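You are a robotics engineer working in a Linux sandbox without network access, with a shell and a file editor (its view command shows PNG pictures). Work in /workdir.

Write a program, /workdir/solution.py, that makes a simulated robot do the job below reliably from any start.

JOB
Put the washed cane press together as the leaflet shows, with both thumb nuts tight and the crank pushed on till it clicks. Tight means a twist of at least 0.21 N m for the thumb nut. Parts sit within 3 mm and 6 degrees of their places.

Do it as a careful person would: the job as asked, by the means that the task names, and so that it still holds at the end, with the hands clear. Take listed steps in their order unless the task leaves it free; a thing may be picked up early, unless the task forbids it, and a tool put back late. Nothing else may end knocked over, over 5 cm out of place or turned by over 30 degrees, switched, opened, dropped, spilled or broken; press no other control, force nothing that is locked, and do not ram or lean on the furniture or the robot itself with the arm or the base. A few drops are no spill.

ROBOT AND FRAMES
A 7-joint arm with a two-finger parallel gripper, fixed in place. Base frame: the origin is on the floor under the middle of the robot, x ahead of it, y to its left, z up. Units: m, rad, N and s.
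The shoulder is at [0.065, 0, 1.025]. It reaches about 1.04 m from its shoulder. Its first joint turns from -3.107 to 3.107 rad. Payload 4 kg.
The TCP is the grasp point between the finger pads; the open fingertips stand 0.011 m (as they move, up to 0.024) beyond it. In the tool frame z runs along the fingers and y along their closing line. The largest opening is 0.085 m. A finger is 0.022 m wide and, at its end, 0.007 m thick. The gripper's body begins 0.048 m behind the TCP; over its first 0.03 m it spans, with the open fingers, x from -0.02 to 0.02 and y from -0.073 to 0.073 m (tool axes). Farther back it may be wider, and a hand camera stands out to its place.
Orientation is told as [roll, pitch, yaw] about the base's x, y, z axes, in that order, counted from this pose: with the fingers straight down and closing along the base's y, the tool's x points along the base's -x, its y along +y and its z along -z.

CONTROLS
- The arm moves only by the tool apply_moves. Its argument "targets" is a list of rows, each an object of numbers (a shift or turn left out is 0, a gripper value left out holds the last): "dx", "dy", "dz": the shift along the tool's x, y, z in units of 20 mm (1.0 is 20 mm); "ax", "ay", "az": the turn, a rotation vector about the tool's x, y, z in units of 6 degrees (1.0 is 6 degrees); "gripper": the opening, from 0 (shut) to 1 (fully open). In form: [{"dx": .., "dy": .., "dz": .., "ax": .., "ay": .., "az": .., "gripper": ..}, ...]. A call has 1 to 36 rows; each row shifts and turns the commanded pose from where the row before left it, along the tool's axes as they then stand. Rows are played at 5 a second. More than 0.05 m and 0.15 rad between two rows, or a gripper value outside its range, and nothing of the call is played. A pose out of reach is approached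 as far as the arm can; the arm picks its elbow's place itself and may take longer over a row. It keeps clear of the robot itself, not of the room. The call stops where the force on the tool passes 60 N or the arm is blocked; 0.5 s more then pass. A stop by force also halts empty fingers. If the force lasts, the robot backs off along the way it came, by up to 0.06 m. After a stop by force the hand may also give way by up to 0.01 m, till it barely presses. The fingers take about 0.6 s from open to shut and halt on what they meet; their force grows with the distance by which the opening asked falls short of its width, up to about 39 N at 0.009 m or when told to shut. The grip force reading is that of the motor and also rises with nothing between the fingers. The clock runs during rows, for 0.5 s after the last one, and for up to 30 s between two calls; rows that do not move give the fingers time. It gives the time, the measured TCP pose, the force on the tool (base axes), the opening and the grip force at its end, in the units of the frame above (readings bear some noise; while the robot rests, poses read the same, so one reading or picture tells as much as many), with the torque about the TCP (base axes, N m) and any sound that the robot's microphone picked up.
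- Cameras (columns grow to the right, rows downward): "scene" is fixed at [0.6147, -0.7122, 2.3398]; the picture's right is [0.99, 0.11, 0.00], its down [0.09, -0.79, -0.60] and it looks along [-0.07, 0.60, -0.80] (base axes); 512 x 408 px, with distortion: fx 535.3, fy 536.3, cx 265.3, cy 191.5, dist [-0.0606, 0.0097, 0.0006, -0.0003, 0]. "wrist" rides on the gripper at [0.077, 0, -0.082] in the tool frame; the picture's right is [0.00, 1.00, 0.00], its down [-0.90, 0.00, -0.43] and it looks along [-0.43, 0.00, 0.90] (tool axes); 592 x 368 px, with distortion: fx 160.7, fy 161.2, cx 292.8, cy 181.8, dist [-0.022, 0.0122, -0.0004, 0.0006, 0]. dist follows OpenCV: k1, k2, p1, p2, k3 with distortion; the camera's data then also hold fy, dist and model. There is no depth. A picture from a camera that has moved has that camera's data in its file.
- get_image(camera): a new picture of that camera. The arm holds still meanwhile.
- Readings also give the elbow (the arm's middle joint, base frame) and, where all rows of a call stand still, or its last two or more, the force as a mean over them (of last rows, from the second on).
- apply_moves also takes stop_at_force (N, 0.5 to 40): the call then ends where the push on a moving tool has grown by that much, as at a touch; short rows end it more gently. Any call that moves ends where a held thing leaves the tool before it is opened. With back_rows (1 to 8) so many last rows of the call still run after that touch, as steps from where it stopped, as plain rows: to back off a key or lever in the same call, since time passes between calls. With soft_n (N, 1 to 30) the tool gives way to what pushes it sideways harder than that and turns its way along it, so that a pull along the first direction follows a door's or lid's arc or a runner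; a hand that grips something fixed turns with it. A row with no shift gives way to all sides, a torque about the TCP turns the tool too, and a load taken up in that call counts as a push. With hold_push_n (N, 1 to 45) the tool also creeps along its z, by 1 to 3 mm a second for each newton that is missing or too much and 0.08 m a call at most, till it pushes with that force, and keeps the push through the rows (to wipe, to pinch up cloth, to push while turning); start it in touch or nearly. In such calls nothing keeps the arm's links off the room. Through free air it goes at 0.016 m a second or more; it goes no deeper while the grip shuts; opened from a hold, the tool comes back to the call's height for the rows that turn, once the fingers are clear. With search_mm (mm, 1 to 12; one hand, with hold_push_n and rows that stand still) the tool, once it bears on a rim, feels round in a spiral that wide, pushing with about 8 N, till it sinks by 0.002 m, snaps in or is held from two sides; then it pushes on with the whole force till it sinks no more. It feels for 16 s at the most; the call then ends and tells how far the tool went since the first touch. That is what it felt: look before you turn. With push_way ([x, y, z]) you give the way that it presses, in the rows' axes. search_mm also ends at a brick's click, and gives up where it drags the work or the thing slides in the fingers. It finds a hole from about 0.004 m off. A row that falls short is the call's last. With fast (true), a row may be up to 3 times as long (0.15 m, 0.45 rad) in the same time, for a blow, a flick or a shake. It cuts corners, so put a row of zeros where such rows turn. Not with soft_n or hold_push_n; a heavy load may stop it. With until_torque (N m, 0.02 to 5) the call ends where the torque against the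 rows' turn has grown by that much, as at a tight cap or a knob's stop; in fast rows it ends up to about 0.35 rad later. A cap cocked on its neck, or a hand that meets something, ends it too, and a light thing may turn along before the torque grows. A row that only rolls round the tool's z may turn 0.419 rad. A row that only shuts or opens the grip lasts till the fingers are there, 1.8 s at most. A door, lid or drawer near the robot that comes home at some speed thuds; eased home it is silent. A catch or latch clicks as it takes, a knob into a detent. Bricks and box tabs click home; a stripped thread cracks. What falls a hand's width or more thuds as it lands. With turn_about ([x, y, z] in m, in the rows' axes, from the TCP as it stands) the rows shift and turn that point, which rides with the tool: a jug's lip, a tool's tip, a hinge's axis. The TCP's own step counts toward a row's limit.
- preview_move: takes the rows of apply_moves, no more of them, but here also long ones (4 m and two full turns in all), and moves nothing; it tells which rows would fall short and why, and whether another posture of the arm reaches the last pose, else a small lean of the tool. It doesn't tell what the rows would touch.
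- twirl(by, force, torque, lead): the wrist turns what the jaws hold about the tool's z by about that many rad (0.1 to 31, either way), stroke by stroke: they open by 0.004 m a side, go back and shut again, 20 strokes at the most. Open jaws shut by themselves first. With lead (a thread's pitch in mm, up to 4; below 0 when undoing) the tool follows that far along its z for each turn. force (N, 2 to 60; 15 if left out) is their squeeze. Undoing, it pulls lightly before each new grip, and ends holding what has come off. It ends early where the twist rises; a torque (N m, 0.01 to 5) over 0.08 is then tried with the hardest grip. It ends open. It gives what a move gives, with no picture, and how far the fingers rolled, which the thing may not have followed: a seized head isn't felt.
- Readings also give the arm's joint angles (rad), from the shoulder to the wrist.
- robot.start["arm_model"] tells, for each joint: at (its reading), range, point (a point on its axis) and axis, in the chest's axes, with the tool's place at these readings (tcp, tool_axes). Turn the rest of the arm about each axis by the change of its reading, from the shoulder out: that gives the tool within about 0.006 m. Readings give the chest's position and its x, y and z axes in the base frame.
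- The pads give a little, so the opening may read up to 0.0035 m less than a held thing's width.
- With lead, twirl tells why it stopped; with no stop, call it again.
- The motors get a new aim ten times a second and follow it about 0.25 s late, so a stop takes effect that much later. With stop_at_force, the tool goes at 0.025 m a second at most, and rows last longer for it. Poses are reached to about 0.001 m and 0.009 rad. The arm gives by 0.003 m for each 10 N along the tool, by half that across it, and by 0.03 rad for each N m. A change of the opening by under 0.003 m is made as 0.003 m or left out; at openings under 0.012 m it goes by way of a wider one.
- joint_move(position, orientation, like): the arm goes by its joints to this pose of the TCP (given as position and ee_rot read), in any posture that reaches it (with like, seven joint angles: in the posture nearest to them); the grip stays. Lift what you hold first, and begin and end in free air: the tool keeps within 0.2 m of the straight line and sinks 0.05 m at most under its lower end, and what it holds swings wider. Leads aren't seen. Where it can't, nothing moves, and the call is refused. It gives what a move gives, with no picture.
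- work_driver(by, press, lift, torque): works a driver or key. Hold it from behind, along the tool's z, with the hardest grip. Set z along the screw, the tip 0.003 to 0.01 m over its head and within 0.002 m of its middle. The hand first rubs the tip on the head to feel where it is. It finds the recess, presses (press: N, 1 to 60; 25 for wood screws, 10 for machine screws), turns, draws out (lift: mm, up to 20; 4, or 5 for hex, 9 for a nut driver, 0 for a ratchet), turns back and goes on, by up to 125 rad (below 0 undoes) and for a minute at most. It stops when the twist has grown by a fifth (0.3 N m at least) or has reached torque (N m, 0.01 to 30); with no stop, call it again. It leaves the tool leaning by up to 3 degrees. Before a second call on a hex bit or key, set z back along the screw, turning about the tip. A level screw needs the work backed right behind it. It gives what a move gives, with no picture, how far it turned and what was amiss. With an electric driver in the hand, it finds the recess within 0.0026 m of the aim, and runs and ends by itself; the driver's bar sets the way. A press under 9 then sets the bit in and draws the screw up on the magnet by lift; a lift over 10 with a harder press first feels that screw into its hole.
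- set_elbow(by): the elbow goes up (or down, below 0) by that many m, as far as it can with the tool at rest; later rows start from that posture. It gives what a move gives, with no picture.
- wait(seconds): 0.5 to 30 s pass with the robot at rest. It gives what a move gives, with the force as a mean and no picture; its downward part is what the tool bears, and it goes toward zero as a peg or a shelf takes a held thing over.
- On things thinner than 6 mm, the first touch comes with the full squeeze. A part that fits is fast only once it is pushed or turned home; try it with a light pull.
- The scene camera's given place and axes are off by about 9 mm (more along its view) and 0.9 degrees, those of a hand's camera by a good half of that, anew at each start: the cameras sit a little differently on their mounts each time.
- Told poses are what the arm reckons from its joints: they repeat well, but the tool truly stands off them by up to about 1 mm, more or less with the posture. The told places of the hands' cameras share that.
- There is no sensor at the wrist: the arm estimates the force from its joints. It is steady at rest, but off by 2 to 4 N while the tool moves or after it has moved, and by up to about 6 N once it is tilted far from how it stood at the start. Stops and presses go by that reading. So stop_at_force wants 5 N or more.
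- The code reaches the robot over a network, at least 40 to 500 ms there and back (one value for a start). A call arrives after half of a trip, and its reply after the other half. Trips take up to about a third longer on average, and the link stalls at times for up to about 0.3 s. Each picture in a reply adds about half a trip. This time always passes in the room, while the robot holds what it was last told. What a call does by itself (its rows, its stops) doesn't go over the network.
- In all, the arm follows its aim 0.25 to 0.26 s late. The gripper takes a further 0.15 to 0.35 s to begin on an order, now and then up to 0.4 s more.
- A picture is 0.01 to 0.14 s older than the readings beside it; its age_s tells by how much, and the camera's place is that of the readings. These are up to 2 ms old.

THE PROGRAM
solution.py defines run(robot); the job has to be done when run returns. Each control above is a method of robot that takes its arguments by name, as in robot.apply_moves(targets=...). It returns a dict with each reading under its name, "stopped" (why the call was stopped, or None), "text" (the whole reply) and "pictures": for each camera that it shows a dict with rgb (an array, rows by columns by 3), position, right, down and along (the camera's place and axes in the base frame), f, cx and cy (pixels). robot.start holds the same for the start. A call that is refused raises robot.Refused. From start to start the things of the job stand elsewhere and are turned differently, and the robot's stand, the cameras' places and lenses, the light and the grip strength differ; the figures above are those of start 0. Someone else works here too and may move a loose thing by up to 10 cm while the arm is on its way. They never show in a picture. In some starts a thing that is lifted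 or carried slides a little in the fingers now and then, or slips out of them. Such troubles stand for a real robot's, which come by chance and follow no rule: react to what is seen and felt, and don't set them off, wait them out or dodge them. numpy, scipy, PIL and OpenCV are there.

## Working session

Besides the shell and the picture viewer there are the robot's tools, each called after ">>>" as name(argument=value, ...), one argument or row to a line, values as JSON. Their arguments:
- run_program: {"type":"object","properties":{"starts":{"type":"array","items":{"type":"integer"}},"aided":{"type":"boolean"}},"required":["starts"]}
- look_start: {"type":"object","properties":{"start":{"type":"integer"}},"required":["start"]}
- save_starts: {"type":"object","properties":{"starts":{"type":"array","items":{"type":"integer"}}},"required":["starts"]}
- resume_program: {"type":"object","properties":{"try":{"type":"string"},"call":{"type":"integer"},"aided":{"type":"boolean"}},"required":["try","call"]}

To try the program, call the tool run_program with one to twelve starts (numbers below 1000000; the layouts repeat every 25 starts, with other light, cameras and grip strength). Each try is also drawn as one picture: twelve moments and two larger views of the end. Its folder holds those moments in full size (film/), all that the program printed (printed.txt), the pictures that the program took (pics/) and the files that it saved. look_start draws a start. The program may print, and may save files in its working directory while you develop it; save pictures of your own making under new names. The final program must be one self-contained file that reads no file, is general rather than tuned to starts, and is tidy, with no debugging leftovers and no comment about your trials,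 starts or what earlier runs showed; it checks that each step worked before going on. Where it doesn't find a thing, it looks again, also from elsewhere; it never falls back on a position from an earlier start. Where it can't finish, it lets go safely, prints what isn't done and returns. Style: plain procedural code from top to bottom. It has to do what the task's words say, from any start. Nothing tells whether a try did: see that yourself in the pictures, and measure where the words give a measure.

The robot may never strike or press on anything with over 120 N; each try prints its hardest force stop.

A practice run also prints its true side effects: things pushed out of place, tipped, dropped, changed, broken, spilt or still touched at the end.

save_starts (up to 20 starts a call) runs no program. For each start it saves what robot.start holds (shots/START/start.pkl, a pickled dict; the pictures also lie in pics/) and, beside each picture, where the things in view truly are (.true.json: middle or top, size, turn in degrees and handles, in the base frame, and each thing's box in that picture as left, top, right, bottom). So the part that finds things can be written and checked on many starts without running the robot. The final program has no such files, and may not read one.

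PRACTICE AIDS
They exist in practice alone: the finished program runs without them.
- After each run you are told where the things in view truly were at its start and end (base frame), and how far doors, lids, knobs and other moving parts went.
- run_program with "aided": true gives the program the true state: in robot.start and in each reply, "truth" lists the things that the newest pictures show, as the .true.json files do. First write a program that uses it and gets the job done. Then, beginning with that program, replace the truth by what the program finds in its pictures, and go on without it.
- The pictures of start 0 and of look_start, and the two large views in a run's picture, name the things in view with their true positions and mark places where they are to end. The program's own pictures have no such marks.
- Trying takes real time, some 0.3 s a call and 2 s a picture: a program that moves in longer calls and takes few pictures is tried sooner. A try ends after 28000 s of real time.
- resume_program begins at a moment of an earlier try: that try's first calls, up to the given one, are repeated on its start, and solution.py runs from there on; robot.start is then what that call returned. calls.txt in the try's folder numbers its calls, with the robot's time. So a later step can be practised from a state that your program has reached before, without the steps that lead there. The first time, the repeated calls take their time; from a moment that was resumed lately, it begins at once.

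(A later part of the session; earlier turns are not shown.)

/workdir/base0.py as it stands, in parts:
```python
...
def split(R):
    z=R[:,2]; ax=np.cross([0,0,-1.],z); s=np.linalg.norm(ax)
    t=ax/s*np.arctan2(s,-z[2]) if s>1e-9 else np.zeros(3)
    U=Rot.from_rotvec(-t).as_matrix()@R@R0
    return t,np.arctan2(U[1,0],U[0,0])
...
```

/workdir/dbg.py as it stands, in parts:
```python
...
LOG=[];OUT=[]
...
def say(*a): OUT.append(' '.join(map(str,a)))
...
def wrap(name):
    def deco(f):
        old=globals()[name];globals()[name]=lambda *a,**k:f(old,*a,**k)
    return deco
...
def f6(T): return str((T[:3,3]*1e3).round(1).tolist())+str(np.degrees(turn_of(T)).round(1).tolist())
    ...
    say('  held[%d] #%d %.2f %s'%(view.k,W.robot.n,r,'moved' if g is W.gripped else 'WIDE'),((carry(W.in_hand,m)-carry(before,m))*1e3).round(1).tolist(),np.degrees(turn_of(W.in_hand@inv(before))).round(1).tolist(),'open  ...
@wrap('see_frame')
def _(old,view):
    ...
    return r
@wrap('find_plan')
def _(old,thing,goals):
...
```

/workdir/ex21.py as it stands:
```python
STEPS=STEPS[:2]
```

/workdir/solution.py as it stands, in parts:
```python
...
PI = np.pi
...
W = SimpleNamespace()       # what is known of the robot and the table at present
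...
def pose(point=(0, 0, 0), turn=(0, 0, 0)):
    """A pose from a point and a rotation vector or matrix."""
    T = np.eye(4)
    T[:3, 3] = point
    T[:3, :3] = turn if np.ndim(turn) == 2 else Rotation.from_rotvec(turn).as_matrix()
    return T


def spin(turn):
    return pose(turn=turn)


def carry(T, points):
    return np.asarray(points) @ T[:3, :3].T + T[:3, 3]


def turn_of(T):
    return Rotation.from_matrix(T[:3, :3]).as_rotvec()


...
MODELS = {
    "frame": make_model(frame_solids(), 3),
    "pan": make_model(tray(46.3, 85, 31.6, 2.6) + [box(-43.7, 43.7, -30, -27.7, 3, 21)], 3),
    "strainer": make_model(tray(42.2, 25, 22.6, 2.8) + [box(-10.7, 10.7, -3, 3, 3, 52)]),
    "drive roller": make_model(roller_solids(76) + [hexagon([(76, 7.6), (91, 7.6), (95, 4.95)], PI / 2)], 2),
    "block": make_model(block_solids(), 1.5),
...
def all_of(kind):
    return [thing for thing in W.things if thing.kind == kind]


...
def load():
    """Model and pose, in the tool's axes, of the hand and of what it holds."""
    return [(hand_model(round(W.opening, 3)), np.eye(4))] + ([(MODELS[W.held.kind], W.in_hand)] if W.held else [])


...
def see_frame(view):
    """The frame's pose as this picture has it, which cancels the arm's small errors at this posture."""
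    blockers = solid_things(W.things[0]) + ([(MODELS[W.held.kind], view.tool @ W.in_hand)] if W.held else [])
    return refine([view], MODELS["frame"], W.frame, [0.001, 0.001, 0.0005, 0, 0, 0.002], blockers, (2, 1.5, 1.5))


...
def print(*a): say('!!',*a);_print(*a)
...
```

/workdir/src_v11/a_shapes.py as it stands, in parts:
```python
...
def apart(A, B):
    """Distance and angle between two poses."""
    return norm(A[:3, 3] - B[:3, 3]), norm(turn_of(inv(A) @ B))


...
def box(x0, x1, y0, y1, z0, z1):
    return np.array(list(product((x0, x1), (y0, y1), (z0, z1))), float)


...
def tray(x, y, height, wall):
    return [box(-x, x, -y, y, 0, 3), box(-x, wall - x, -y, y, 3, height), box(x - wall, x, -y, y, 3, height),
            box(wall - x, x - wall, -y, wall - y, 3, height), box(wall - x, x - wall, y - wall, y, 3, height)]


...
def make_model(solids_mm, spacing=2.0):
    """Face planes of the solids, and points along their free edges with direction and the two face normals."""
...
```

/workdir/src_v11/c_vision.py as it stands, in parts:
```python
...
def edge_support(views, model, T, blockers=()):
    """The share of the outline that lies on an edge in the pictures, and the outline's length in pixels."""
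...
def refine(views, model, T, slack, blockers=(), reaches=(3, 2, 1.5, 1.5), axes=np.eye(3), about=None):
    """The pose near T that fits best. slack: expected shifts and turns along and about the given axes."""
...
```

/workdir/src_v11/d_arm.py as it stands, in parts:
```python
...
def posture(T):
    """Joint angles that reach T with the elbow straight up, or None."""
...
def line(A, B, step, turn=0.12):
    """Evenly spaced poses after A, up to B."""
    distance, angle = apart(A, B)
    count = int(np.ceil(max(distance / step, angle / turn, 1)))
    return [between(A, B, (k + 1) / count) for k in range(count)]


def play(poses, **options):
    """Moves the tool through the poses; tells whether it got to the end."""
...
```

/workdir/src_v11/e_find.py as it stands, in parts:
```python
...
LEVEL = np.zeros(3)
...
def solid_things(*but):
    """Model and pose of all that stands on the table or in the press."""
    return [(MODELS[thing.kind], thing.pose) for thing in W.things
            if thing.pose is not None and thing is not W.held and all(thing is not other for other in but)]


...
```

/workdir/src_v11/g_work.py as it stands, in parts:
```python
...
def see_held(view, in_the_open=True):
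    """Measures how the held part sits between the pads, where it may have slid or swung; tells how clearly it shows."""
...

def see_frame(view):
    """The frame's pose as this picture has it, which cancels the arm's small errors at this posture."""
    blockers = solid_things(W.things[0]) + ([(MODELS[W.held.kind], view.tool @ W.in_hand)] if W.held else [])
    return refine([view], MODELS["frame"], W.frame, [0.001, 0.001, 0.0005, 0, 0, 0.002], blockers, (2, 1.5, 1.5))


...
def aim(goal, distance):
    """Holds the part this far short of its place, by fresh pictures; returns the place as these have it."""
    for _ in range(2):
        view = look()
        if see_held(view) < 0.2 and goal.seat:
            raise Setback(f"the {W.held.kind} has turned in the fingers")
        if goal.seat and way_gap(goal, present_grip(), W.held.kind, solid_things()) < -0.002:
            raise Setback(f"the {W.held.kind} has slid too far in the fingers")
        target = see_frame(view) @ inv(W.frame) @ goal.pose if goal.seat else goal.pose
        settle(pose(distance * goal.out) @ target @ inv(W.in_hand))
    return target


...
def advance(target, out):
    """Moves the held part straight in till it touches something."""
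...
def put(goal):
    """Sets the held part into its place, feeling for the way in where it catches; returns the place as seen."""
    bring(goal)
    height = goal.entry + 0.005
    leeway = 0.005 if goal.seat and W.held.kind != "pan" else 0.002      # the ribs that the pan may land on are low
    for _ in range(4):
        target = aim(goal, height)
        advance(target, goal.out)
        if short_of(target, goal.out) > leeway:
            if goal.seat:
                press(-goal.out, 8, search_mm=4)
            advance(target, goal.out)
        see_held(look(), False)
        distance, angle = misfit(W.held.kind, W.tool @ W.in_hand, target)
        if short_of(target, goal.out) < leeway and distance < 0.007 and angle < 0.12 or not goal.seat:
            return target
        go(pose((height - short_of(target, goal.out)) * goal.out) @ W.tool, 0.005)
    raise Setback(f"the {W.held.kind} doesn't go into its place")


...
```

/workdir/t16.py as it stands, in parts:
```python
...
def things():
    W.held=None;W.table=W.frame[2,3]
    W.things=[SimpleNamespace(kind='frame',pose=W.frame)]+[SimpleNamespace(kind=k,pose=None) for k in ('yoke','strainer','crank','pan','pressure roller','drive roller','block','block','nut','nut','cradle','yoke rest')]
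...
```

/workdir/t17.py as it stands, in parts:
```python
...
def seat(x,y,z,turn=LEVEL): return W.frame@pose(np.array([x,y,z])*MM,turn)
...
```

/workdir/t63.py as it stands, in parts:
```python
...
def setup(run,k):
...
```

>>> run_program(
  starts=[244,245,220,226,214,248,263,212],
  aided=true,
)

```text
start 244: the program ran to its end; ended at 265 s after 120 calls; force stops 0; side effects: none; picture: runs/060_start244/film.png
truly, at the start (base frame, m): juice pan middle [0.37, 0.344, 0.756], turned 161.0 degrees; pulp strainer middle [0.547, 0.495, 0.766], turned 80.0 degrees; drive roller middle [0.705, 0.114, 0.773], turned 138.0 degrees; bearing block middle [0.559, 0.08, 0.758], turned -96.0 degrees; bearing block middle [0.451, 0.093, 0.758], turned 52.0 degrees; pressure roller middle [0.707, 0.209, 0.773], turned 89.0 degrees; top yoke middle [0.369, 0.692, 0.767], turned 106.0 degrees; thumb nut middle [0.266, 0.414, 0.749], turned -70.0 degrees; thumb nut middle [0.134, 0.461, 0.749], turned 106.0 degrees; press crank middle [0.752, -0.097, 0.753], turned 67.0 degrees
truly, at the end (base frame, m): juice pan middle [0.545, 0.26, 0.768], turned -45.0 degrees; pulp strainer middle [0.507, 0.221, 0.782], turned -45.0 degrees; drive roller middle [0.705, 0.114, 0.773], turned 138.0 degrees; bearing block middle [0.559, 0.08, 0.758], turned -96.0 degrees; bearing block middle [0.451, 0.093, 0.758], turned 52.0 degrees; pressure roller middle [0.707, 0.209, 0.773], turned 89.0 degrees; top yoke middle [0.369, 0.692, 0.767], turned 106.0 degrees; thumb nut middle [0.266, 0.414, 0.749], turned -70.0 degrees; thumb nut middle [0.134, 0.461, 0.749], turned 106.0 degrees; press crank middle [0.752, -0.097, 0.753], turned 67.0 degrees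; roller cradle middle [0.699, 0.163, 0.749], turned -10.0 degrees
Setback: the strainer left the fingers
The press is put together.

start 245: the program ran to its end; ended at 219 s after 110 calls; force stops 0; side effects: none; picture: runs/060_start245/film.png
truly, at the start (base frame, m): juice pan middle [0.388, 0.091, 0.756], turned -22.0 degrees; pulp strainer middle [0.682, 0.049, 0.766], turned -165.0 degrees; drive roller middle [0.578, -0.258, 0.773], turned 44.0 degrees; bearing block middle [0.442, -0.151, 0.758], turned 68.0 degrees; bearing block middle [0.369, -0.065, 0.758], turned 130.0 degrees; pressure roller middle [0.673, -0.267, 0.773], turned -5.0 degrees; top yoke middle [0.688, 0.368, 0.767], turned -47.0 degrees; thumb nut middle [0.383, 0.412, 0.749], turned 167.0 degrees; thumb nut middle [0.416, 0.266, 0.749], turned 167.0 degrees; press crank middle [0.412, -0.402, 0.753], turned 10.0 degrees
truly, at the end (base frame, m): juice pan middle [0.52, -0.051, 0.768], turned -90.0 degrees; pulp strainer middle [0.464, -0.052, 0.782], turned 90.0 degrees; drive roller middle [0.578, -0.258, 0.773], turned 44.0 degrees; bearing block middle [0.442, -0.151, 0.758], turned 68.0 degrees; bearing block middle [0.369, -0.065, 0.758], turned 130.0 degrees; pressure roller middle [0.673, -0.267, 0.773], turned -5.0 degrees; top yoke middle [0.688, 0.368, 0.767], turned -47.0 degrees; thumb nut middle [0.383, 0.412, 0.749], turned 167.0 degrees; thumb nut middle [0.416, 0.266, 0.749], turned 167.0 degrees; press crank middle [0.412, -0.402, 0.753], turned 10.0 degrees; roller cradle middle [0.627, -0.256, 0.749], turned -104.0 degrees
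The press is put together.

start 220: the program ran to its end; ended at 239 s after 107 calls; force stops 0; side effects: none; picture: runs/060_start220/film.png
truly, at the start (base frame, m): juice pan middle [0.388, 0.091, 0.756], turned -22.0 degrees; pulp strainer middle [0.682, 0.049, 0.766], turned -165.0 degrees; drive roller middle [0.578, -0.258, 0.773], turned 44.0 degrees; bearing block middle [0.442, -0.151, 0.758], turned 68.0 degrees; bearing block middle [0.369, -0.065, 0.758], turned 130.0 degrees; pressure roller middle [0.673, -0.267, 0.773], turned -5.0 degrees; top yoke middle [0.688, 0.368, 0.767], turned -47.0 degrees; thumb nut middle [0.383, 0.412, 0.749], turned 167.0 degrees; thumb nut middle [0.416, 0.266, 0.749], turned 167.0 degrees; press crank middle [0.412, -0.402, 0.753], turned 10.0 degrees
truly, at the end (base frame, m): juice pan middle [0.52, -0.051, 0.768], turned -89.0 degrees; pulp strainer middle [0.464, -0.052, 0.782], turned 90.0 degrees; drive roller middle [0.578, -0.258, 0.773], turned 44.0 degrees; bearing block middle [0.442, -0.151, 0.758], turned 68.0 degrees; bearing block middle [0.369, -0.065, 0.758], turned 130.0 degrees; pressure roller middle [0.673, -0.267, 0.773], turned -5.0 degrees; top yoke middle [0.688, 0.368, 0.767], turned -47.0 degrees; thumb nut middle [0.383, 0.412, 0.749], turned 167.0 degrees; thumb nut middle [0.416, 0.266, 0.749], turned 167.0 degrees; press crank middle [0.412, -0.402, 0.753], turned 10.0 degrees; roller cradle middle [0.627, -0.256, 0.749], turned -104.0 degrees
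The press is put together.

start 226: the program ran to its end; ended at 235 s after 111 calls; force stops 0; side effects: none; picture: runs/060_start226/film.png
truly, at the start (base frame, m): juice pan middle [0.281, 0.4, 0.756], turned 114.0 degrees; pulp strainer middle [0.408, 0.521, 0.766], turned -178.0 degrees; drive roller middle [0.599, 0.192, 0.773], turned 88.0 degrees; bearing block middle [0.569, 0.039, 0.758], turned -158.0 degrees; bearing block middle [0.48, 0.146, 0.758], turned -130.0 degrees; pressure roller middle [0.673, 0.25, 0.773], turned 39.0 degrees; top yoke middle [0.274, 0.692, 0.771], turned -72.0 degrees; thumb nut middle [0.159, 0.587, 0.749], turned -44.0 degrees; thumb nut middle [0.236, 0.558, 0.749], turned -118.0 degrees; press crank middle [0.727, 0.036, 0.753], turned 74.0 degrees
truly, at the end (base frame, m): juice pan middle [0.511, 0.367, 0.768], turned -44.0 degrees; pulp strainer middle [0.473, 0.327, 0.782], turned 135.0 degrees; drive roller middle [0.599, 0.192, 0.773], turned 88.0 degrees; bearing block middle [0.569, 0.039, 0.758], turned -158.0 degrees; bearing block middle [0.48, 0.146, 0.758], turned -130.0 degrees; pressure roller middle [0.673, 0.25, 0.773], turned 39.0 degrees; top yoke middle [0.274, 0.692, 0.771], turned -72.0 degrees; thumb nut middle [0.159, 0.587, 0.749], turned -44.0 degrees; thumb nut middle [0.236, 0.558, 0.749], turned -118.0 degrees; press crank middle [0.727, 0.036, 0.753], turned 74.0 degrees; roller cradle middle [0.633, 0.227, 0.749], turned -60.0 degrees; leaflet middle [0.854, 0.389, 0.873], turned -58.0 degrees
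The press is put together.

start 214: the program ran to its end; ended at 269 s after 107 calls; force stops 0; side effects: none; picture: runs/060_start214/film.png
truly, at the start (base frame, m): juice pan middle [0.223, 0.397, 0.756], turned 12.0 degrees; pulp strainer middle [0.473, 0.599, 0.766], turned -42.0 degrees; drive roller middle [0.516, 0.209, 0.773], turned 98.0 degrees; bearing block middle [0.405, 0.5, 0.758], turned 4.0 degrees; bearing block middle [0.325, 0.249, 0.758], turned -150.0 degrees; pressure roller middle [0.579, 0.28, 0.773], turned 49.0 degrees; top yoke middle [0.267, 0.677, 0.77], turned -29.0 degrees; thumb nut middle [0.191, 0.576, 0.749], turned 79.0 degrees; thumb nut middle [0.376, 0.551, 0.749], turned -52.0 degrees; press crank middle [0.591, 0.009, 0.753], turned 58.0 degrees
truly, at the end (base frame, m): juice pan middle [0.439, 0.367, 0.768], turned -45.0 degrees; pulp strainer middle [0.4, 0.328, 0.782], turned -45.0 degrees; drive roller middle [0.516, 0.209, 0.773], turned 98.0 degrees; bearing block middle [0.405, 0.5, 0.758], turned 4.0 degrees; bearing block middle [0.325, 0.249, 0.758], turned -150.0 degrees; pressure roller middle [0.579, 0.28, 0.773], turned 49.0 degrees; top yoke middle [0.267, 0.677, 0.77], turned -29.0 degrees; thumb nut middle [0.191, 0.576, 0.749], turned 79.0 degrees; thumb nut middle [0.376, 0.551, 0.749], turned -52.0 degrees; press crank middle [0.591, 0.009, 0.753], turned 58.0 degrees; roller cradle middle [0.543, 0.25, 0.749], turned -50.0 degrees; yoke rest middle [0.322, 0.654, 0.752], turned -48.0 degrees
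The press is put together.

start 248: the program ran to its end; ended at 283 s after 121 calls; force stops 0; side effects: none; picture: runs/060_start248/film.png
truly, at the start (base frame, m): juice pan middle [0.327, 0.36, 0.756], turned 107.0 degrees; pulp strainer middle [0.515, 0.326, 0.766], turned 165.0 degrees; drive roller middle [0.479, -0.041, 0.773], turned 47.0 degrees; bearing block middle [0.394, 0.015, 0.758], turned -28.0 degrees; bearing block middle [0.662, 0.239, 0.758], turned 1.0 degrees; pressure roller middle [0.574, -0.045, 0.773], turned -2.0 degrees; top yoke middle [0.355, 0.609, 0.767], turned -25.0 degrees; thumb nut middle [0.269, 0.144, 0.749], turned -136.0 degrees; thumb nut middle [0.494, 0.405, 0.749], turned -160.0 degrees; press crank middle [0.312, -0.081, 0.753], turned -14.0 degrees; roller cradle middle [0.528, -0.036, 0.749], turned -101.0 degrees
truly, at the end (base frame, m): juice pan middle [0.469, 0.199, 0.768], turned -89.0 degrees; pulp strainer middle [0.414, 0.197, 0.782], turned -89.0 degrees; drive roller middle [0.479, -0.041, 0.773], turned 47.0 degrees; bearing block middle [0.394, 0.015, 0.758], turned -28.0 degrees; bearing block middle [0.662, 0.239, 0.758], turned 1.0 degrees; pressure roller middle [0.574, -0.045, 0.773], turned -2.0 degrees; top yoke middle [0.355, 0.609, 0.767], turned -25.0 degrees; thumb nut middle [0.269, 0.144, 0.749], turned -136.0 degrees; thumb nut middle [0.494, 0.405, 0.749], turned -160.0 degrees; press crank middle [0.312, -0.081, 0.753], turned -14.0 degrees; roller cradle middle [0.528, -0.036, 0.749], turned -101.0 degrees
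The press is put together.

start 263: the program ran to its end; ended at 250 s after 121 calls; force stops 0; side effects: none; picture: runs/060_start263/film.png
truly, at the start (base frame, m): juice pan middle [0.261, 0.343, 0.756], turned 118.0 degrees; pulp strainer middle [0.325, 0.514, 0.766], turned -71.0 degrees; drive roller middle [0.653, 0.174, 0.773], turned 97.0 degrees; bearing block middle [0.21, 0.483, 0.758], turned 176.0 degrees; bearing block middle [0.344, 0.208, 0.758], turned 31.0 degrees; pressure roller middle [0.717, 0.244, 0.773], turned 48.0 degrees; top yoke middle [0.246, 0.669, 0.77], turned 90.0 degrees; thumb nut middle [0.538, 0.58, 0.749], turned 117.0 degrees; thumb nut middle [0.127, 0.441, 0.749], turned -13.0 degrees; press crank middle [0.754, 0.032, 0.753], turned 37.0 degrees
truly, at the end (base frame, m): juice pan middle [0.474, 0.332, 0.768], turned -45.0 degrees; pulp strainer middle [0.435, 0.292, 0.782], turned 134.0 degrees; drive roller middle [0.653, 0.174, 0.773], turned 97.0 degrees; bearing block middle [0.21, 0.483, 0.758], turned 176.0 degrees; bearing block middle [0.344, 0.208, 0.758], turned 31.0 degrees; pressure roller middle [0.717, 0.244, 0.773], turned 48.0 degrees; top yoke middle [0.246, 0.669, 0.77], turned 90.0 degrees; thumb nut middle [0.538, 0.58, 0.749], turned 117.0 degrees; thumb nut middle [0.127, 0.441, 0.749], turned -13.0 degrees; press crank middle [0.754, 0.032, 0.753], turned 37.0 degrees; roller cradle middle [0.681, 0.214, 0.749], turned -51.0 degrees
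Setback: the strainer left the fingers
The press is put together.

start 212: the program ran to its end; ended at 217 s after 109 calls; force stops 0; side effects: none; picture: runs/060_start212/film.png
truly, at the start (base frame, m): juice pan middle [0.277, 0.473, 0.756], turned 135.0 degrees; pulp strainer middle [0.402, 0.556, 0.766], turned 148.0 degrees; drive roller middle [0.595, 0.242, 0.773], turned 106.0 degrees; bearing block middle [0.193, 0.544, 0.758], turned -88.0 degrees; bearing block middle [0.331, 0.197, 0.758], turned -159.0 degrees; pressure roller middle [0.647, 0.322, 0.773], turned 58.0 degrees; top yoke middle [0.33, 0.71, 0.77], turned -115.0 degrees; thumb nut middle [0.135, 0.411, 0.749], turned -144.0 degrees; thumb nut middle [0.223, 0.342, 0.749], turned 0.0 degrees; press crank middle [0.529, 0.119, 0.753], turned 61.0 degrees
truly, at the end (base frame, m): juice pan middle [0.44, 0.368, 0.768], turned -45.0 degrees; pulp strainer middle [0.402, 0.328, 0.782], turned 135.0 degrees; drive roller middle [0.595, 0.242, 0.773], turned 106.0 degrees; bearing block middle [0.193, 0.544, 0.758], turned -88.0 degrees; bearing block middle [0.331, 0.197, 0.758], turned -159.0 degrees; pressure roller middle [0.647, 0.322, 0.773], turned 58.0 degrees; top yoke middle [0.33, 0.71, 0.77], turned -115.0 degrees; thumb nut middle [0.135, 0.411, 0.749], turned -144.0 degrees; thumb nut middle [0.223, 0.342, 0.749], turned 0.0 degrees; press crank middle [0.529, 0.119, 0.753], turned 61.0 degrees; roller cradle middle [0.616, 0.286, 0.749], turned -41.0 degrees; leaflet middle [0.752, 0.459, 0.873], turned -50.0 degrees
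The press is put together.
```

```bash
cd /workdir && cp final_v11.py solution.py && cat > t93.py <<'E'
"""pan and strainer against the true frame, picture by picture"""
from t63 import *
import re
np.set_printoptions(suppress=True,precision=1)
NAME={'pan':'juice pan','strainer':'pulp strainer'}
def true_frame(F):
    yaw=np.round(turn_of(F)[2]/(PI/4))*PI/4;R=spin(yaw*Z)
    return R@pose([*np.round(carry(inv(R),F[:3,3])[:2]/.05)*.05,.74])
def rel(F,T,p=(0,0,0)): return np.r_[carry(inv(F)@T,p)[:2]*1e3,np.degrees(turn_of(inv(F)@T)[2])]
if __name__=='__main__':
  for f in sorted(glob.glob(f'runs/{sys.argv[1]}*/log.pkl')):
    run=f.split('/')[1];L=pickle.load(open(f,'rb'));F=true_frame(L[-1]['frame']);out=[run[-3:],'F',rel(F,L[-1]['frame'])]
    ks=[k for k,e in enumerate(L) if e['held'] and e['held'][0]=='pan']
    V=setup(run,ks[-1]);pan=all_of('pan')[0];m=MODELS['pan']
    for k in ks[-2:]:
        W.held=pan;W.in_hand=L[k]['held'][1];v=V(k)[0];S=see_frame(v);P=[T for kind,T in L[k]['fits'] if kind=='pan'][0]
        t=[t for t in L[k]['truth'] if t['name']=='juice pan'][0]
        out+=['| seenF',rel(F,S),'pan',rel(S,P,m.middle),'true',carry(inv(F),t['centre'])[:2]*1e3]
    t=[t for t in L[ks[-1]+1]['truth'] if t['name']=='juice pan'][0]
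    print(*out,'after',carry(inv(F),t['centre'])[:2]*1e3,'cam',(inv(F)@L[ks[-1]]['tool'])[0,0].round(1))
E
python t93.py 060
```

```text
212 F [-0.  -0.5  0.1] | seenF [0.3 0.2 0.1] pan [ -0.6 -30.4   0. ] true [  1.6 -30.8] | seenF [-0.3  0.3  0.1] pan [  0.2 -28.6  -0.3] true [  0.9 -28.7] after [  0.9 -28.7] cam 1.0
214 F [ 0.3 -0.1 -0.1] | seenF [ 0.5 -0.2 -0.1] pan [ -0.4 -29.6   0.2] true [  0.2 -29.4] | seenF [-0.4  0.2 -0.1] pan [  0.6 -29.8   0.2] true [  0.9 -30.1] after [  0.9 -30.1] cam 1.0
220 F [ 0.3 -0.  -0. ] | seenF [ 0.3 -0.1 -0. ] pan [ -0.5 -29.4   0. ] true [  0. -30.] | seenF [-0.1  0.2 -0. ] pan [  1.1 -30.4  -0.1] true [  1. -30.] after [  1. -30.] cam 1.0
226 F [ 0.4 -0.1  0. ] | seenF [ 0.8 -0.2  0. ] pan [ -0.1 -29.8  -0.1] true [  1.1 -29.9] | seenF [-0.2  0.2  0.1] pan [  0.8 -29.3  -0.2] true [  0.4 -29.2] after [  0.4 -29.2] cam 1.0
244 F [-0.9 -1.5  0. ] | seenF [-0.6 -1.9  0. ] pan [  0.2 -30.2  -0. ] true [  0.8 -31.5] | seenF [-1.4 -1.8  0. ] pan [  1.8 -30.3   0. ] true [  1.5 -30.8] after [  1.5 -30.8] cam 1.0
245 F [-0.8 -1.4  0.3] | seenF [-1.4 -1.7  0.3] pan [  0.2 -29.3   0. ] true [  1. -30.] | seenF [-1.7 -0.9  0.4] pan [ -0.6 -30.3   0.2] true [  1. -30.] after [  1. -30.] cam 1.0
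248 F [0.5 0.2 0.1] | seenF [0.3 0.3 0.1] pan [  0.4 -29.5  -0.1] true [ -1. -30.] | seenF [0.4 0.3 0.2] pan [  0.7 -29.4  -0.3] true [  0. -29.] after [  0. -30.] cam -1.0
263 F [ 0.3 -0.2 -0.1] | seenF [ 0.6 -0.5 -0.1] pan [ -0.1 -29.2  -0.1] true [ -0.3 -29.4] | seenF [-0.3  0.3 -0. ] pan [  0.6 -29.9  -0.5] true [  0.4 -30.1] after [  0.4 -30.1] cam 1.0
```

```bash
cd /workdir && cat > t94.py <<'E'
from t93 import *
for f in sorted(glob.glob(f'runs/{sys.argv[1]}*/log.pkl')):
    run=f.split('/')[1];L=pickle.load(open(f,'rb'));F=true_frame(L[-1]['frame'])
    tr=lambda k,n:([(carry(inv(F),t['centre'])[:2]*1e3).round(1).tolist() for t in L[k]['truth'] if t['name']==NAME[n]] or [None])[0]
    ks=[k for k,e in enumerate(L) if e['held'] and e['held'][0]=='strainer'];k=ks[-1]
    txt=open(f'runs/{run}/log.txt').read().split('== strainer')[1]
    tool=inv(F)@L[k]['tool'];pan=[T for kind,T in L[k]['things'] if kind=='pan'][0]
    print(run[-3:],'bay thought',rel(L[-1]['frame'],pan,[0,-.0562,0]),'strainer true hi/lo/after',tr(k-1,'strainer'),tr(k,'strainer'),tr(k+1,'strainer'),'pan',tr(k-1,'pan'),tr(k,'pan'),tr(k+1,'pan'),'z',tool[:3,2].round(1),'y',tool[:3,1].round(0),'search' if 'search_mm' in txt else '')
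E
python t94.py 060; grep -A14 "== strainer" runs/060_start248/log.txt | cut -c1-170 | tail -9
```

```text
212 bay thought [  1.5 -84.4   0.3] strainer true hi/lo/after [3.0, -84.5] [2.3, -83.8] [2.3, -83.8] pan [0.9, -28.7] [0.9, -28.7] [0.9, -28.7] z [ 0.  0. -1.] y [ 0. -1.  0.] 
214 bay thought [  0.9 -85.8   0.4] strainer true hi/lo/after [2.3, -85.2] [0.9, -85.2] [0.9, -85.2] pan [0.9, -30.1] [0.9, -30.1] [0.9, -30.1] z [ 0.   0.1 -1. ] y [ 1. -0.  0.] 
220 bay thought [  1.3 -86.5   0.2] strainer true hi/lo/after [3.0, -87.0] [2.0, -86.0] [2.0, -86.0] pan [1.0, -30.0] [1.0, -30.0] [1.0, -30.0] z [ 0.  0. -1.] y [-0. -1. -0.] 
226 bay thought [  1.2 -85.8   0.2] strainer true hi/lo/after [2.5, -85.0] [3.2, -84.3] [3.2, -84.3] pan [0.4, -29.2] [1.8, -29.2] [1.8, -29.2] z [ 0. -0. -1.] y [-0. -1.  0.] 
244 bay thought [  1.5 -86.9   0.1] strainer true hi/lo/after [3.6, -86.6] [2.9, -87.3] [2.2, -85.2] pan [1.5, -30.8] [1.5, -30.8] [1.5, -30.8] z [ 0.  0. -1.] y [-0. -1. -0.] 
245 bay thought [  0.4 -86.    0.3] strainer true hi/lo/after [2.0, -86.0] [2.0, -86.0] [2.0, -86.0] pan [1.0, -30.0] [1.0, -30.0] [1.0, -30.0] z [ 0. -0. -1.] y [ 0. -1.  0.] 
248 bay thought [ -0.9 -85.7  -0.6] strainer true hi/lo/after [-1.0, -88.0] [3.0, -85.0] [3.0, -86.0] pan [0.0, -30.0] [1.0, -31.0] [1.0, -31.0] z [-0.   0.1 -1. ] y [-1. -0.  0.] search
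263 bay thought [  0.6 -85.9  -0.2] strainer true hi/lo/after [1.1, -85.9] [3.2, -85.2] [1.1, -85.9] pan [0.4, -30.1] [0.4, -30.1] [0.4, -30.1] z [ 0.  0. -1.] y [-0. -1. -0.] 
  held[22] #95 0.56 moved [-0.0, 0.0, 0.2] [0.0, 0.1, -0.0] open 24.0 err[0.3, 1.8, 1.5] tilt 2
  #97 apply_moves {'stop_at_force': 9} stopped in row 4: the force on the tool changed by as much as was aske [-0.9, 0.4, -0.1] {}
  #98 apply_moves {'hold_push_n': 8, 'search_mm': 4} stopped in row 3: it sank and bears again, or is held from two sides;  [-1.2, 0.2, 1.3] {'the tool went since the fir
  #99 apply_moves {'stop_at_force': 6} stopped in row 3: the force on the tool changed by as much as was aske [-1.5, -0.8, 0.8] {}
  held[23] #101 0.57 moved [0.1, 0.2, 0.4] [-0.0, 0.1, -0.0] open 24.0 err[-0.0, 2.6, 0.3] tilt 8
  put [3.4, 4.0, 3.4][0.5, 0.2, 0.8]
  seated[24] False 0.70 [2.8, -6.4, 9.7][-0.1, 0.9, 1.5] err[-0.3, -6.5, 9.6] tilt 0
  seated[27] True 0.51 [0.1, 0.4, 0.3][0.1, -0.1, 0.1] err[-3.4, 0.2, 0.2] tilt 0
!! The press is put together.
```

```bash
cd /workdir && cat > t95.py <<'E'
from t93 import *
m=MODELS['strainer']
for f in sorted(glob.glob(f'runs/{sys.argv[1]}*/log.pkl')):
    run=f.split('/')[1];L=pickle.load(open(f,'rb'));F=true_frame(L[-1]['frame'])
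    ks=[k for k,e in enumerate(L) if e['held'] and e['held'][0]=='strainer'];out=[]
    for k in ks[-4:]:
        T=[T for kind,T in L[k]['fits'] if kind=='strainer'];t=[t for t in L[k]['truth'] if t['name']==NAME['strainer']]
        if not T or not t: continue
        out.append((L[k]['tool'][:3,:3].T@(carry(T[0],m.middle)-t[0]['centre'])*1e3).round(1).tolist())
    k=ks[-2];S=[T for kind,T in L[k]['fits'] if kind=='frame'][0];T=[T for kind,T in L[k]['fits'] if kind=='strainer'][0]
    print(run[-3:],'est-true in tool axes',out,'tool x',(inv(F)@L[k]['tool'])[:2,0].round(0),'seenF at bay',rel(F,S,[0,-.086,0])[:2]+[0,86],'tilt est',np.degrees(turn_of(inv(F)@T@spin(PI*Z if (inv(F)@T)[0,0]<0 else LEVEL)))[:2],t[0]['tilt'])
print(t[0]['size'],m.half*2e3)
E
python t95.py 060
```

```text
212 est-true in tool axes [[-0.3, 0.5, -0.0], [-0.4, -0.5, 0.4], [-0.4, -0.2, 0.4], [-0.5, 0.0, -0.1]] tool x [1. 0.] seenF at bay [0.9 0.2] tilt est [ 0.1 -0.2] 0
214 est-true in tool axes [[-0.3, -0.3, -1.0], [-0.4, 0.1, -2.3], [-0.4, -0.7, -2.6], [0.1, -0.2, -1.1]] tool x [0. 1.] seenF at bay [ 0.  -0.2] tilt est [-0.1  0.2] 0
220 est-true in tool axes [[-0.3, 0.8, -0.6], [-0.2, 0.1, 0.0], [-0.6, -0.1, -0.4], [-0.9, -0.0, 0.3]] tool x [ 1. -0.] seenF at bay [ 0.9 -0. ] tilt est [-0.   0.1] 1
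226 est-true in tool axes [[-0.9, -0.0, -0.5], [-0.3, 0.0, -0.7], [-0.2, 0.6, -0.4], [-1.0, 0.1, 0.1]] tool x [ 1. -0.] seenF at bay [1.3 0.1] tilt est [-0.1 -0. ] 1
244 est-true in tool axes [[-1.5, -1.8, 2.8], [-1.8, 1.3, 1.8], [-2.1, 1.3, 1.7]] tool x [1. 0.] seenF at bay [-0.2 -1.6] tilt est [-0.4 -0.8] 1
245 est-true in tool axes [[-1.4, -1.5, 1.4], [-2.3, 1.4, 0.7], [-2.4, 1.5, 1.0], [-2.5, 1.0, 0.4]] tool x [1. 0.] seenF at bay [-0.6 -1.4] tilt est [0.  0.1] 0
248 est-true in tool axes [[-1.0, 0.4, -1.1], [-0.9, -0.6, -1.8], [-1.9, -0.3, -1.3], [-2.6, -0.0, -0.0]] tool x [ 0. -1.] seenF at bay [ 0.4 -0.4] tilt est [-0.3  0. ] 8
263 est-true in tool axes [[-0.2, 0.5, -0.6], [-0.1, 0.3, -1.3], [-0.5, -0.1, -0.7]] tool x [ 1. -0.] seenF at bay [1.  0.2] tilt est [ 0.2 -0.3] 1
[0.085, 0.05, 0.052] [84.4 50.  52. ]
```

```bash
cd /workdir && cat > t96.py <<'E'
from t93 import *
m=MODELS['strainer'];rows=[]
for f in sorted(glob.glob(f'runs/060*/log.pkl')):
    run=f.split('/')[1];L=pickle.load(open(f,'rb'));F=true_frame(L[-1]['frame'])
    ks=[k for k,e in enumerate(L) if e['held'] and e['held'][0]=='strainer']
    V=setup(run,ks[-1]);pan=all_of('pan')[0];st=all_of('strainer')[0]
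    for k in ks[-3:-1]:
        S=[T for kind,T in L[k]['fits'] if kind=='frame']
        if not S: continue
        pan.pose=[T for kind,T in L[k]['things'] if kind=='pan'][0]
        T=[T for kind,T in L[k]['fits'] if kind=='strainer'][0];v=V(k)[0];W.held=st
        b=solid_things(pan)+[(m,T)]
        P=refine([v],MODELS['pan'],pan.pose,[.001,.001,.0005,0,0,.005],b,(2,1.5,1.5))
        tr={n:carry(inv(F),[t for t in L[k]['truth'] if t['name']==NAME[n]][0]['centre'])[:2]*1e3 for n in NAME}
        true=tr['strainer']-tr['pan']+[0,56.2]
        old=rel(S[0]@inv(L[k]['frame'])@pan.pose,T,m.middle)[:2]+[0,56.2];new=rel(P,T,m.middle)[:2]+[0,56.2]
        A=(inv(F)@L[k]['tool'])[:2,:2]
        rows.append(np.r_[A.T@(old-true),A.T@(new-true)])
        print(run[-3:],k,'true',true,'by frame',old,'by pan',new,'support %.2f %.0f'%edge_support([v],MODELS['pan'],P,b))
print('tool axes, by frame xy / by pan xy: mean',np.mean(rows,0),'sd',np.std(rows,0))
E
python t96.py
```

```text
212 21 true [ 0.7 -1.1] by frame [-1.3 -1.5] by pan [-0.4 -1.1] support 0.67 437
212 22 true [2.1 0.3] by frame [ 0.2 -0.4] by pan [1. 0.] support 0.66 447
214 21 true [-0.7  1.8] by frame [-1.   0.4] by pan [-0.5  0.6] support 0.57 903
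214 22 true [1.4 1. ] by frame [ 0.7 -0.4] by pan [ 0.7 -0.2] support 0.60 937
220 21 true [1.  1.2] by frame [-0.4  1.4] by pan [0.5 1.3] support 0.71 437
220 22 true [ 2.  -0.8] by frame [ 0.2 -0.3] by pan [ 1.2 -0.6] support 0.65 442
226 21 true [2.1 0.3] by frame [0.1 0.1] by pan [ 1.2 -0.1] support 0.70 462
226 22 true [2.1 0.3] by frame [ 0.2 -0.5] by pan [ 1.1 -0.4] support 0.65 483
244 21 true [2.1 0.3] by frame [0.1 0.4] by pan [1.1 0.1] support 0.58 456
245 21 true [ 1.  -0.8] by frame [-0.3 -0.9] by pan [-0.8 -0.8] support 0.67 488
245 22 true [1.  0.2] by frame [-0.2 -0.2] by pan [-0.6 -0.3] support 0.68 488
248 21 true [-1.   0.2] by frame [0.1 0.7] by pan [-0.4  0.7] support 0.67 370
248 22 true [-1.  -1.8] by frame [-0.1 -0.2] by pan [-0.6 -0.7] support 0.66 382
263 21 true [0.7 0.3] by frame [-0.  -1.1] by pan [ 1.4 -0.6] support 0.68 482
tool axes, by frame xy / by pan xy: mean [-1.5  0.  -0.9  0.1] sd [0.5 0.7 0.6 0.5]
```

```bash
cd /workdir && cat > t97.py <<'E'
from t93 import *
cases=[]
for f in sorted(glob.glob(f'runs/060*/log.pkl')):
    run=f.split('/')[1];L=pickle.load(open(f,'rb'));F=true_frame(L[-1]['frame'])
    ks=[k for k,e in enumerate(L) if e['held'] and e['held'][0]=='strainer']
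    V=setup(run,ks[-1]);pan=all_of('pan')[0];st=all_of('strainer')[0]
    for k in ks[-3:-1]:
        if not [T for kind,T in L[k]['fits'] if kind=='frame']: continue
        pan.pose=[T for kind,T in L[k]['things'] if kind=='pan'][0]
        T=[T for kind,T in L[k]['fits'] if kind=='strainer'][0];v=V(k)[0];W.held=st
        P=refine([v],MODELS['pan'],pan.pose,[.001,.001,.0005,0,0,.005],solid_things(pan)+[(MODELS['strainer'],T)],(2,1.5,1.5))
        tr={n:carry(inv(F),[t for t in L[k]['truth'] if t['name']==NAME[n]][0]['centre'])*1e3 for n in NAME}
        cases.append((v,T,P,tr['strainer']-tr['pan'],(inv(F)@L[k]['tool'])[:3,:3]))
for x,h,wall in [(42.2,22.6,2.8),(42.5,22.6,2.8),(42.2,22,2.8),(42.5,22,2.5),(42.2,23.3,2.8),(42.5,23.3,2.8),(42.5,24,2.8),(42.2,22.6,2.2)]:
    m=make_model(tray(x,25,h,wall)+[box(-10.7,10.7,-3,3,3,52)]);rows=[]
    for v,T,P,true,A in cases:
        N=refine([v],m,T,[.001,.001,.001,.01,.01,.01])
        rows.append(np.r_[A.T@((carry(inv(P)@N,m.middle)-MODELS['pan'].middle)*1e3-true),100*edge_support([v],m,N)[0]])
    print(x,h,wall,'mean',np.mean(rows,0),'sd',np.std(rows,0))
E
python t97.py
```

```text
42.2 22.6 2.8 mean [-0.8  0.1 -1.2 76.9] sd [0.6 0.5 0.8 8.8]
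42.5 22.6 2.8 mean [-1.1  0.1 -1.  76.6] sd [0.6 0.5 0.6 8.6]
42.2 22 2.8 mean [-0.8  0.1 -1.5 76.7] sd [0.6 0.5 0.9 8.6]
42.5 22 2.5 mean [-1.3  0.1 -1.1 75.8] sd [0.6 0.5 0.7 9.8]
42.2 23.3 2.8 mean [-0.8  0.1 -0.8 75.4] sd [0.6 0.5 0.7 9.4]
42.5 23.3 2.8 mean [-1.   0.1 -0.6 75.1] sd [0.6 0.5 0.5 9.5]
42.5 24 2.8 mean [-1.   0.1 -0.1 73.6] sd [ 0.6  0.5  0.5 10. ]
42.2 22.6 2.2 mean [-1.2  0.1 -0.8 71.4] sd [0.6 0.5 0.8 9.8]
```

```bash
cd /workdir && grep -n "see_frame" src/*.py && python - <<'E'
p='src/g_work.py';s=open(p).read()
def sub(old,new):
    global s
    assert s.count(old)==1,old
    s=s.replace(old,new)
sub('''def see_frame(view):
    """The frame's pose as this picture has it, which cancels the arm's small errors at this posture."""
    blockers = solid_things(W.things[0]) + ([(MODELS[W.held.kind], view.tool @ W.in_hand)] if W.held else [])
    return refine([view], MODELS["frame"], W.frame, [0.001, 0.001, 0.0005, 0, 0, 0.002], blockers, (2, 1.5, 1.5))
''','''def see_seat(view, seat):
    """The seat's pose by what the held part goes into, as this picture has it; that cancels the arm's small errors."""
    base = all_of("pan" if W.held.kind == "strainer" else "frame")[0]
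    blockers = solid_things(base) + [(MODELS[W.held.kind], view.tool @ W.in_hand)]
    seen = refine([view], MODELS[base.kind], base.pose, [0.001, 0.001, 0.0005, 0, 0, 0.002], blockers, (2, 1.5, 1.5))
    return seen @ inv(base.pose) @ seat.pose
''')
sub("        if see_held(view) < 0.2 and goal.seat:","        if see_held(view, distance >= goal.entry) < 0.2 and goal.seat:")
sub("target = see_frame(view) @ inv(W.frame) @ goal.pose if goal.seat else goal.pose","target = see_seat(view, goal) if goal.seat else goal.pose")
sub('''        target = aim(goal, height)
        advance(target, goal.out)
''','''        target = aim(goal, height)
        if height > 0.1 and play(line(W.tool, pose((0.008 - height) * goal.out) @ W.tool, 0.004), stop_at_force=9):
            target = aim(goal, 0.008)       # on so long a way in, the part strays a little
        advance(target, goal.out)
''')
open(p,'w').write(s)
p='dbg.py';s=open(p).read()
a=s.index("@wrap('see_frame')");b=s.index("@wrap('find_plan')")
s=s[:a]+'''@wrap('see_seat')
def _(old,view,seat):
    r=old(view,seat);LOG[view.k]['fits'].append(('seat',r))
    if apart(r,seat.pose)[0]>.0015: say('  seat[%d]'%view.k,f6(inv(seat.pose)@r))
    return r
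'''+s[b:]
open(p,'w').write(s)
E
grep -n "W.things\[0\].pose\|W.frame =\|W.frame," src/g_work.py | head; python build.py && python t45.py && python build.py dbg.py ex21.py
cat > t98.py <<'E'
from t93 import *
rows=[]
for f in sorted(glob.glob(f'runs/{sys.argv[1]}*/log.pkl')):
    run=f.split('/')[1];L=pickle.load(open(f,'rb'));F=true_frame(L[-1]['frame'])
    tr=lambda n:[carry(inv(F),t['centre'])[:2]*1e3 for e in L for t in e['truth'] if t['name']==NAME[n]][-1]
    r=np.r_[tr('pan')+[0,30],tr('strainer')+[0,86]];rows.append(r);txt=open(f'runs/{run}/log.txt').read()
    print(run[-3:],'pan',r[:2],'strainer',r[2:],'%.1f'%norm(r[2:]),'search'*txt.count('search_mm'),txt.count('Setback'))
print('mean',np.mean(rows,0),'sd',np.std(rows,0))
E
python t98.py 060
```

```text
src/g_work.py:226:def see_frame(view):
src/g_work.py:301:        target = see_frame(view) @ inv(W.frame) @ goal.pose if goal.seat else goal.pose
55:    W.mount, W.frame, support = max(fits, key=lambda fit: fit[2])
56:    W.table, W.things[0].pose, hand.camera = W.frame[2, 3], W.frame, W.mount
65:    ring = carry(W.frame, square[norm(square, axis=1) > 0.16])
76:        W.frame, support = frame_in(look())
79:        above = within_reach(upright(carry(W.frame, [0, -0.02, 0.3]), bearing(W.frame[:3, 3])))
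87:        W.mount, W.table, W.things[0].pose = CAMERA_MOUNT, USUAL_TABLE, None
106:    points = carry(W.frame, [(x, y, 0) for y in ys for x in xs])
unused globals ['run']
attrs never read []
long lines []
1885 lines
212 pan [0.9 1.3] strainer [2.3 2.2] 3.2  0
214 pan [ 0.9 -0.1] strainer [0.9 0.8] 1.2  0
220 pan [ 1. -0.] strainer [ 2. -0.] 2.0  0
226 pan [1.8 0.8] strainer [3.2 1.7] 3.7  0
244 pan [ 1.5 -0.8] strainer [2.2 0.8] 2.4  1
245 pan [ 1. -0.] strainer [ 2. -0.] 2.0  0
248 pan [ 1. -1.] strainer [3. 0.] 3.0 search 0
263 pan [ 0.4 -0.1] strainer [1.1 0.1] 1.1  1
mean [1.1 0.  2.1 0.7] sd [0.4 0.7 0.8 0.8]
```

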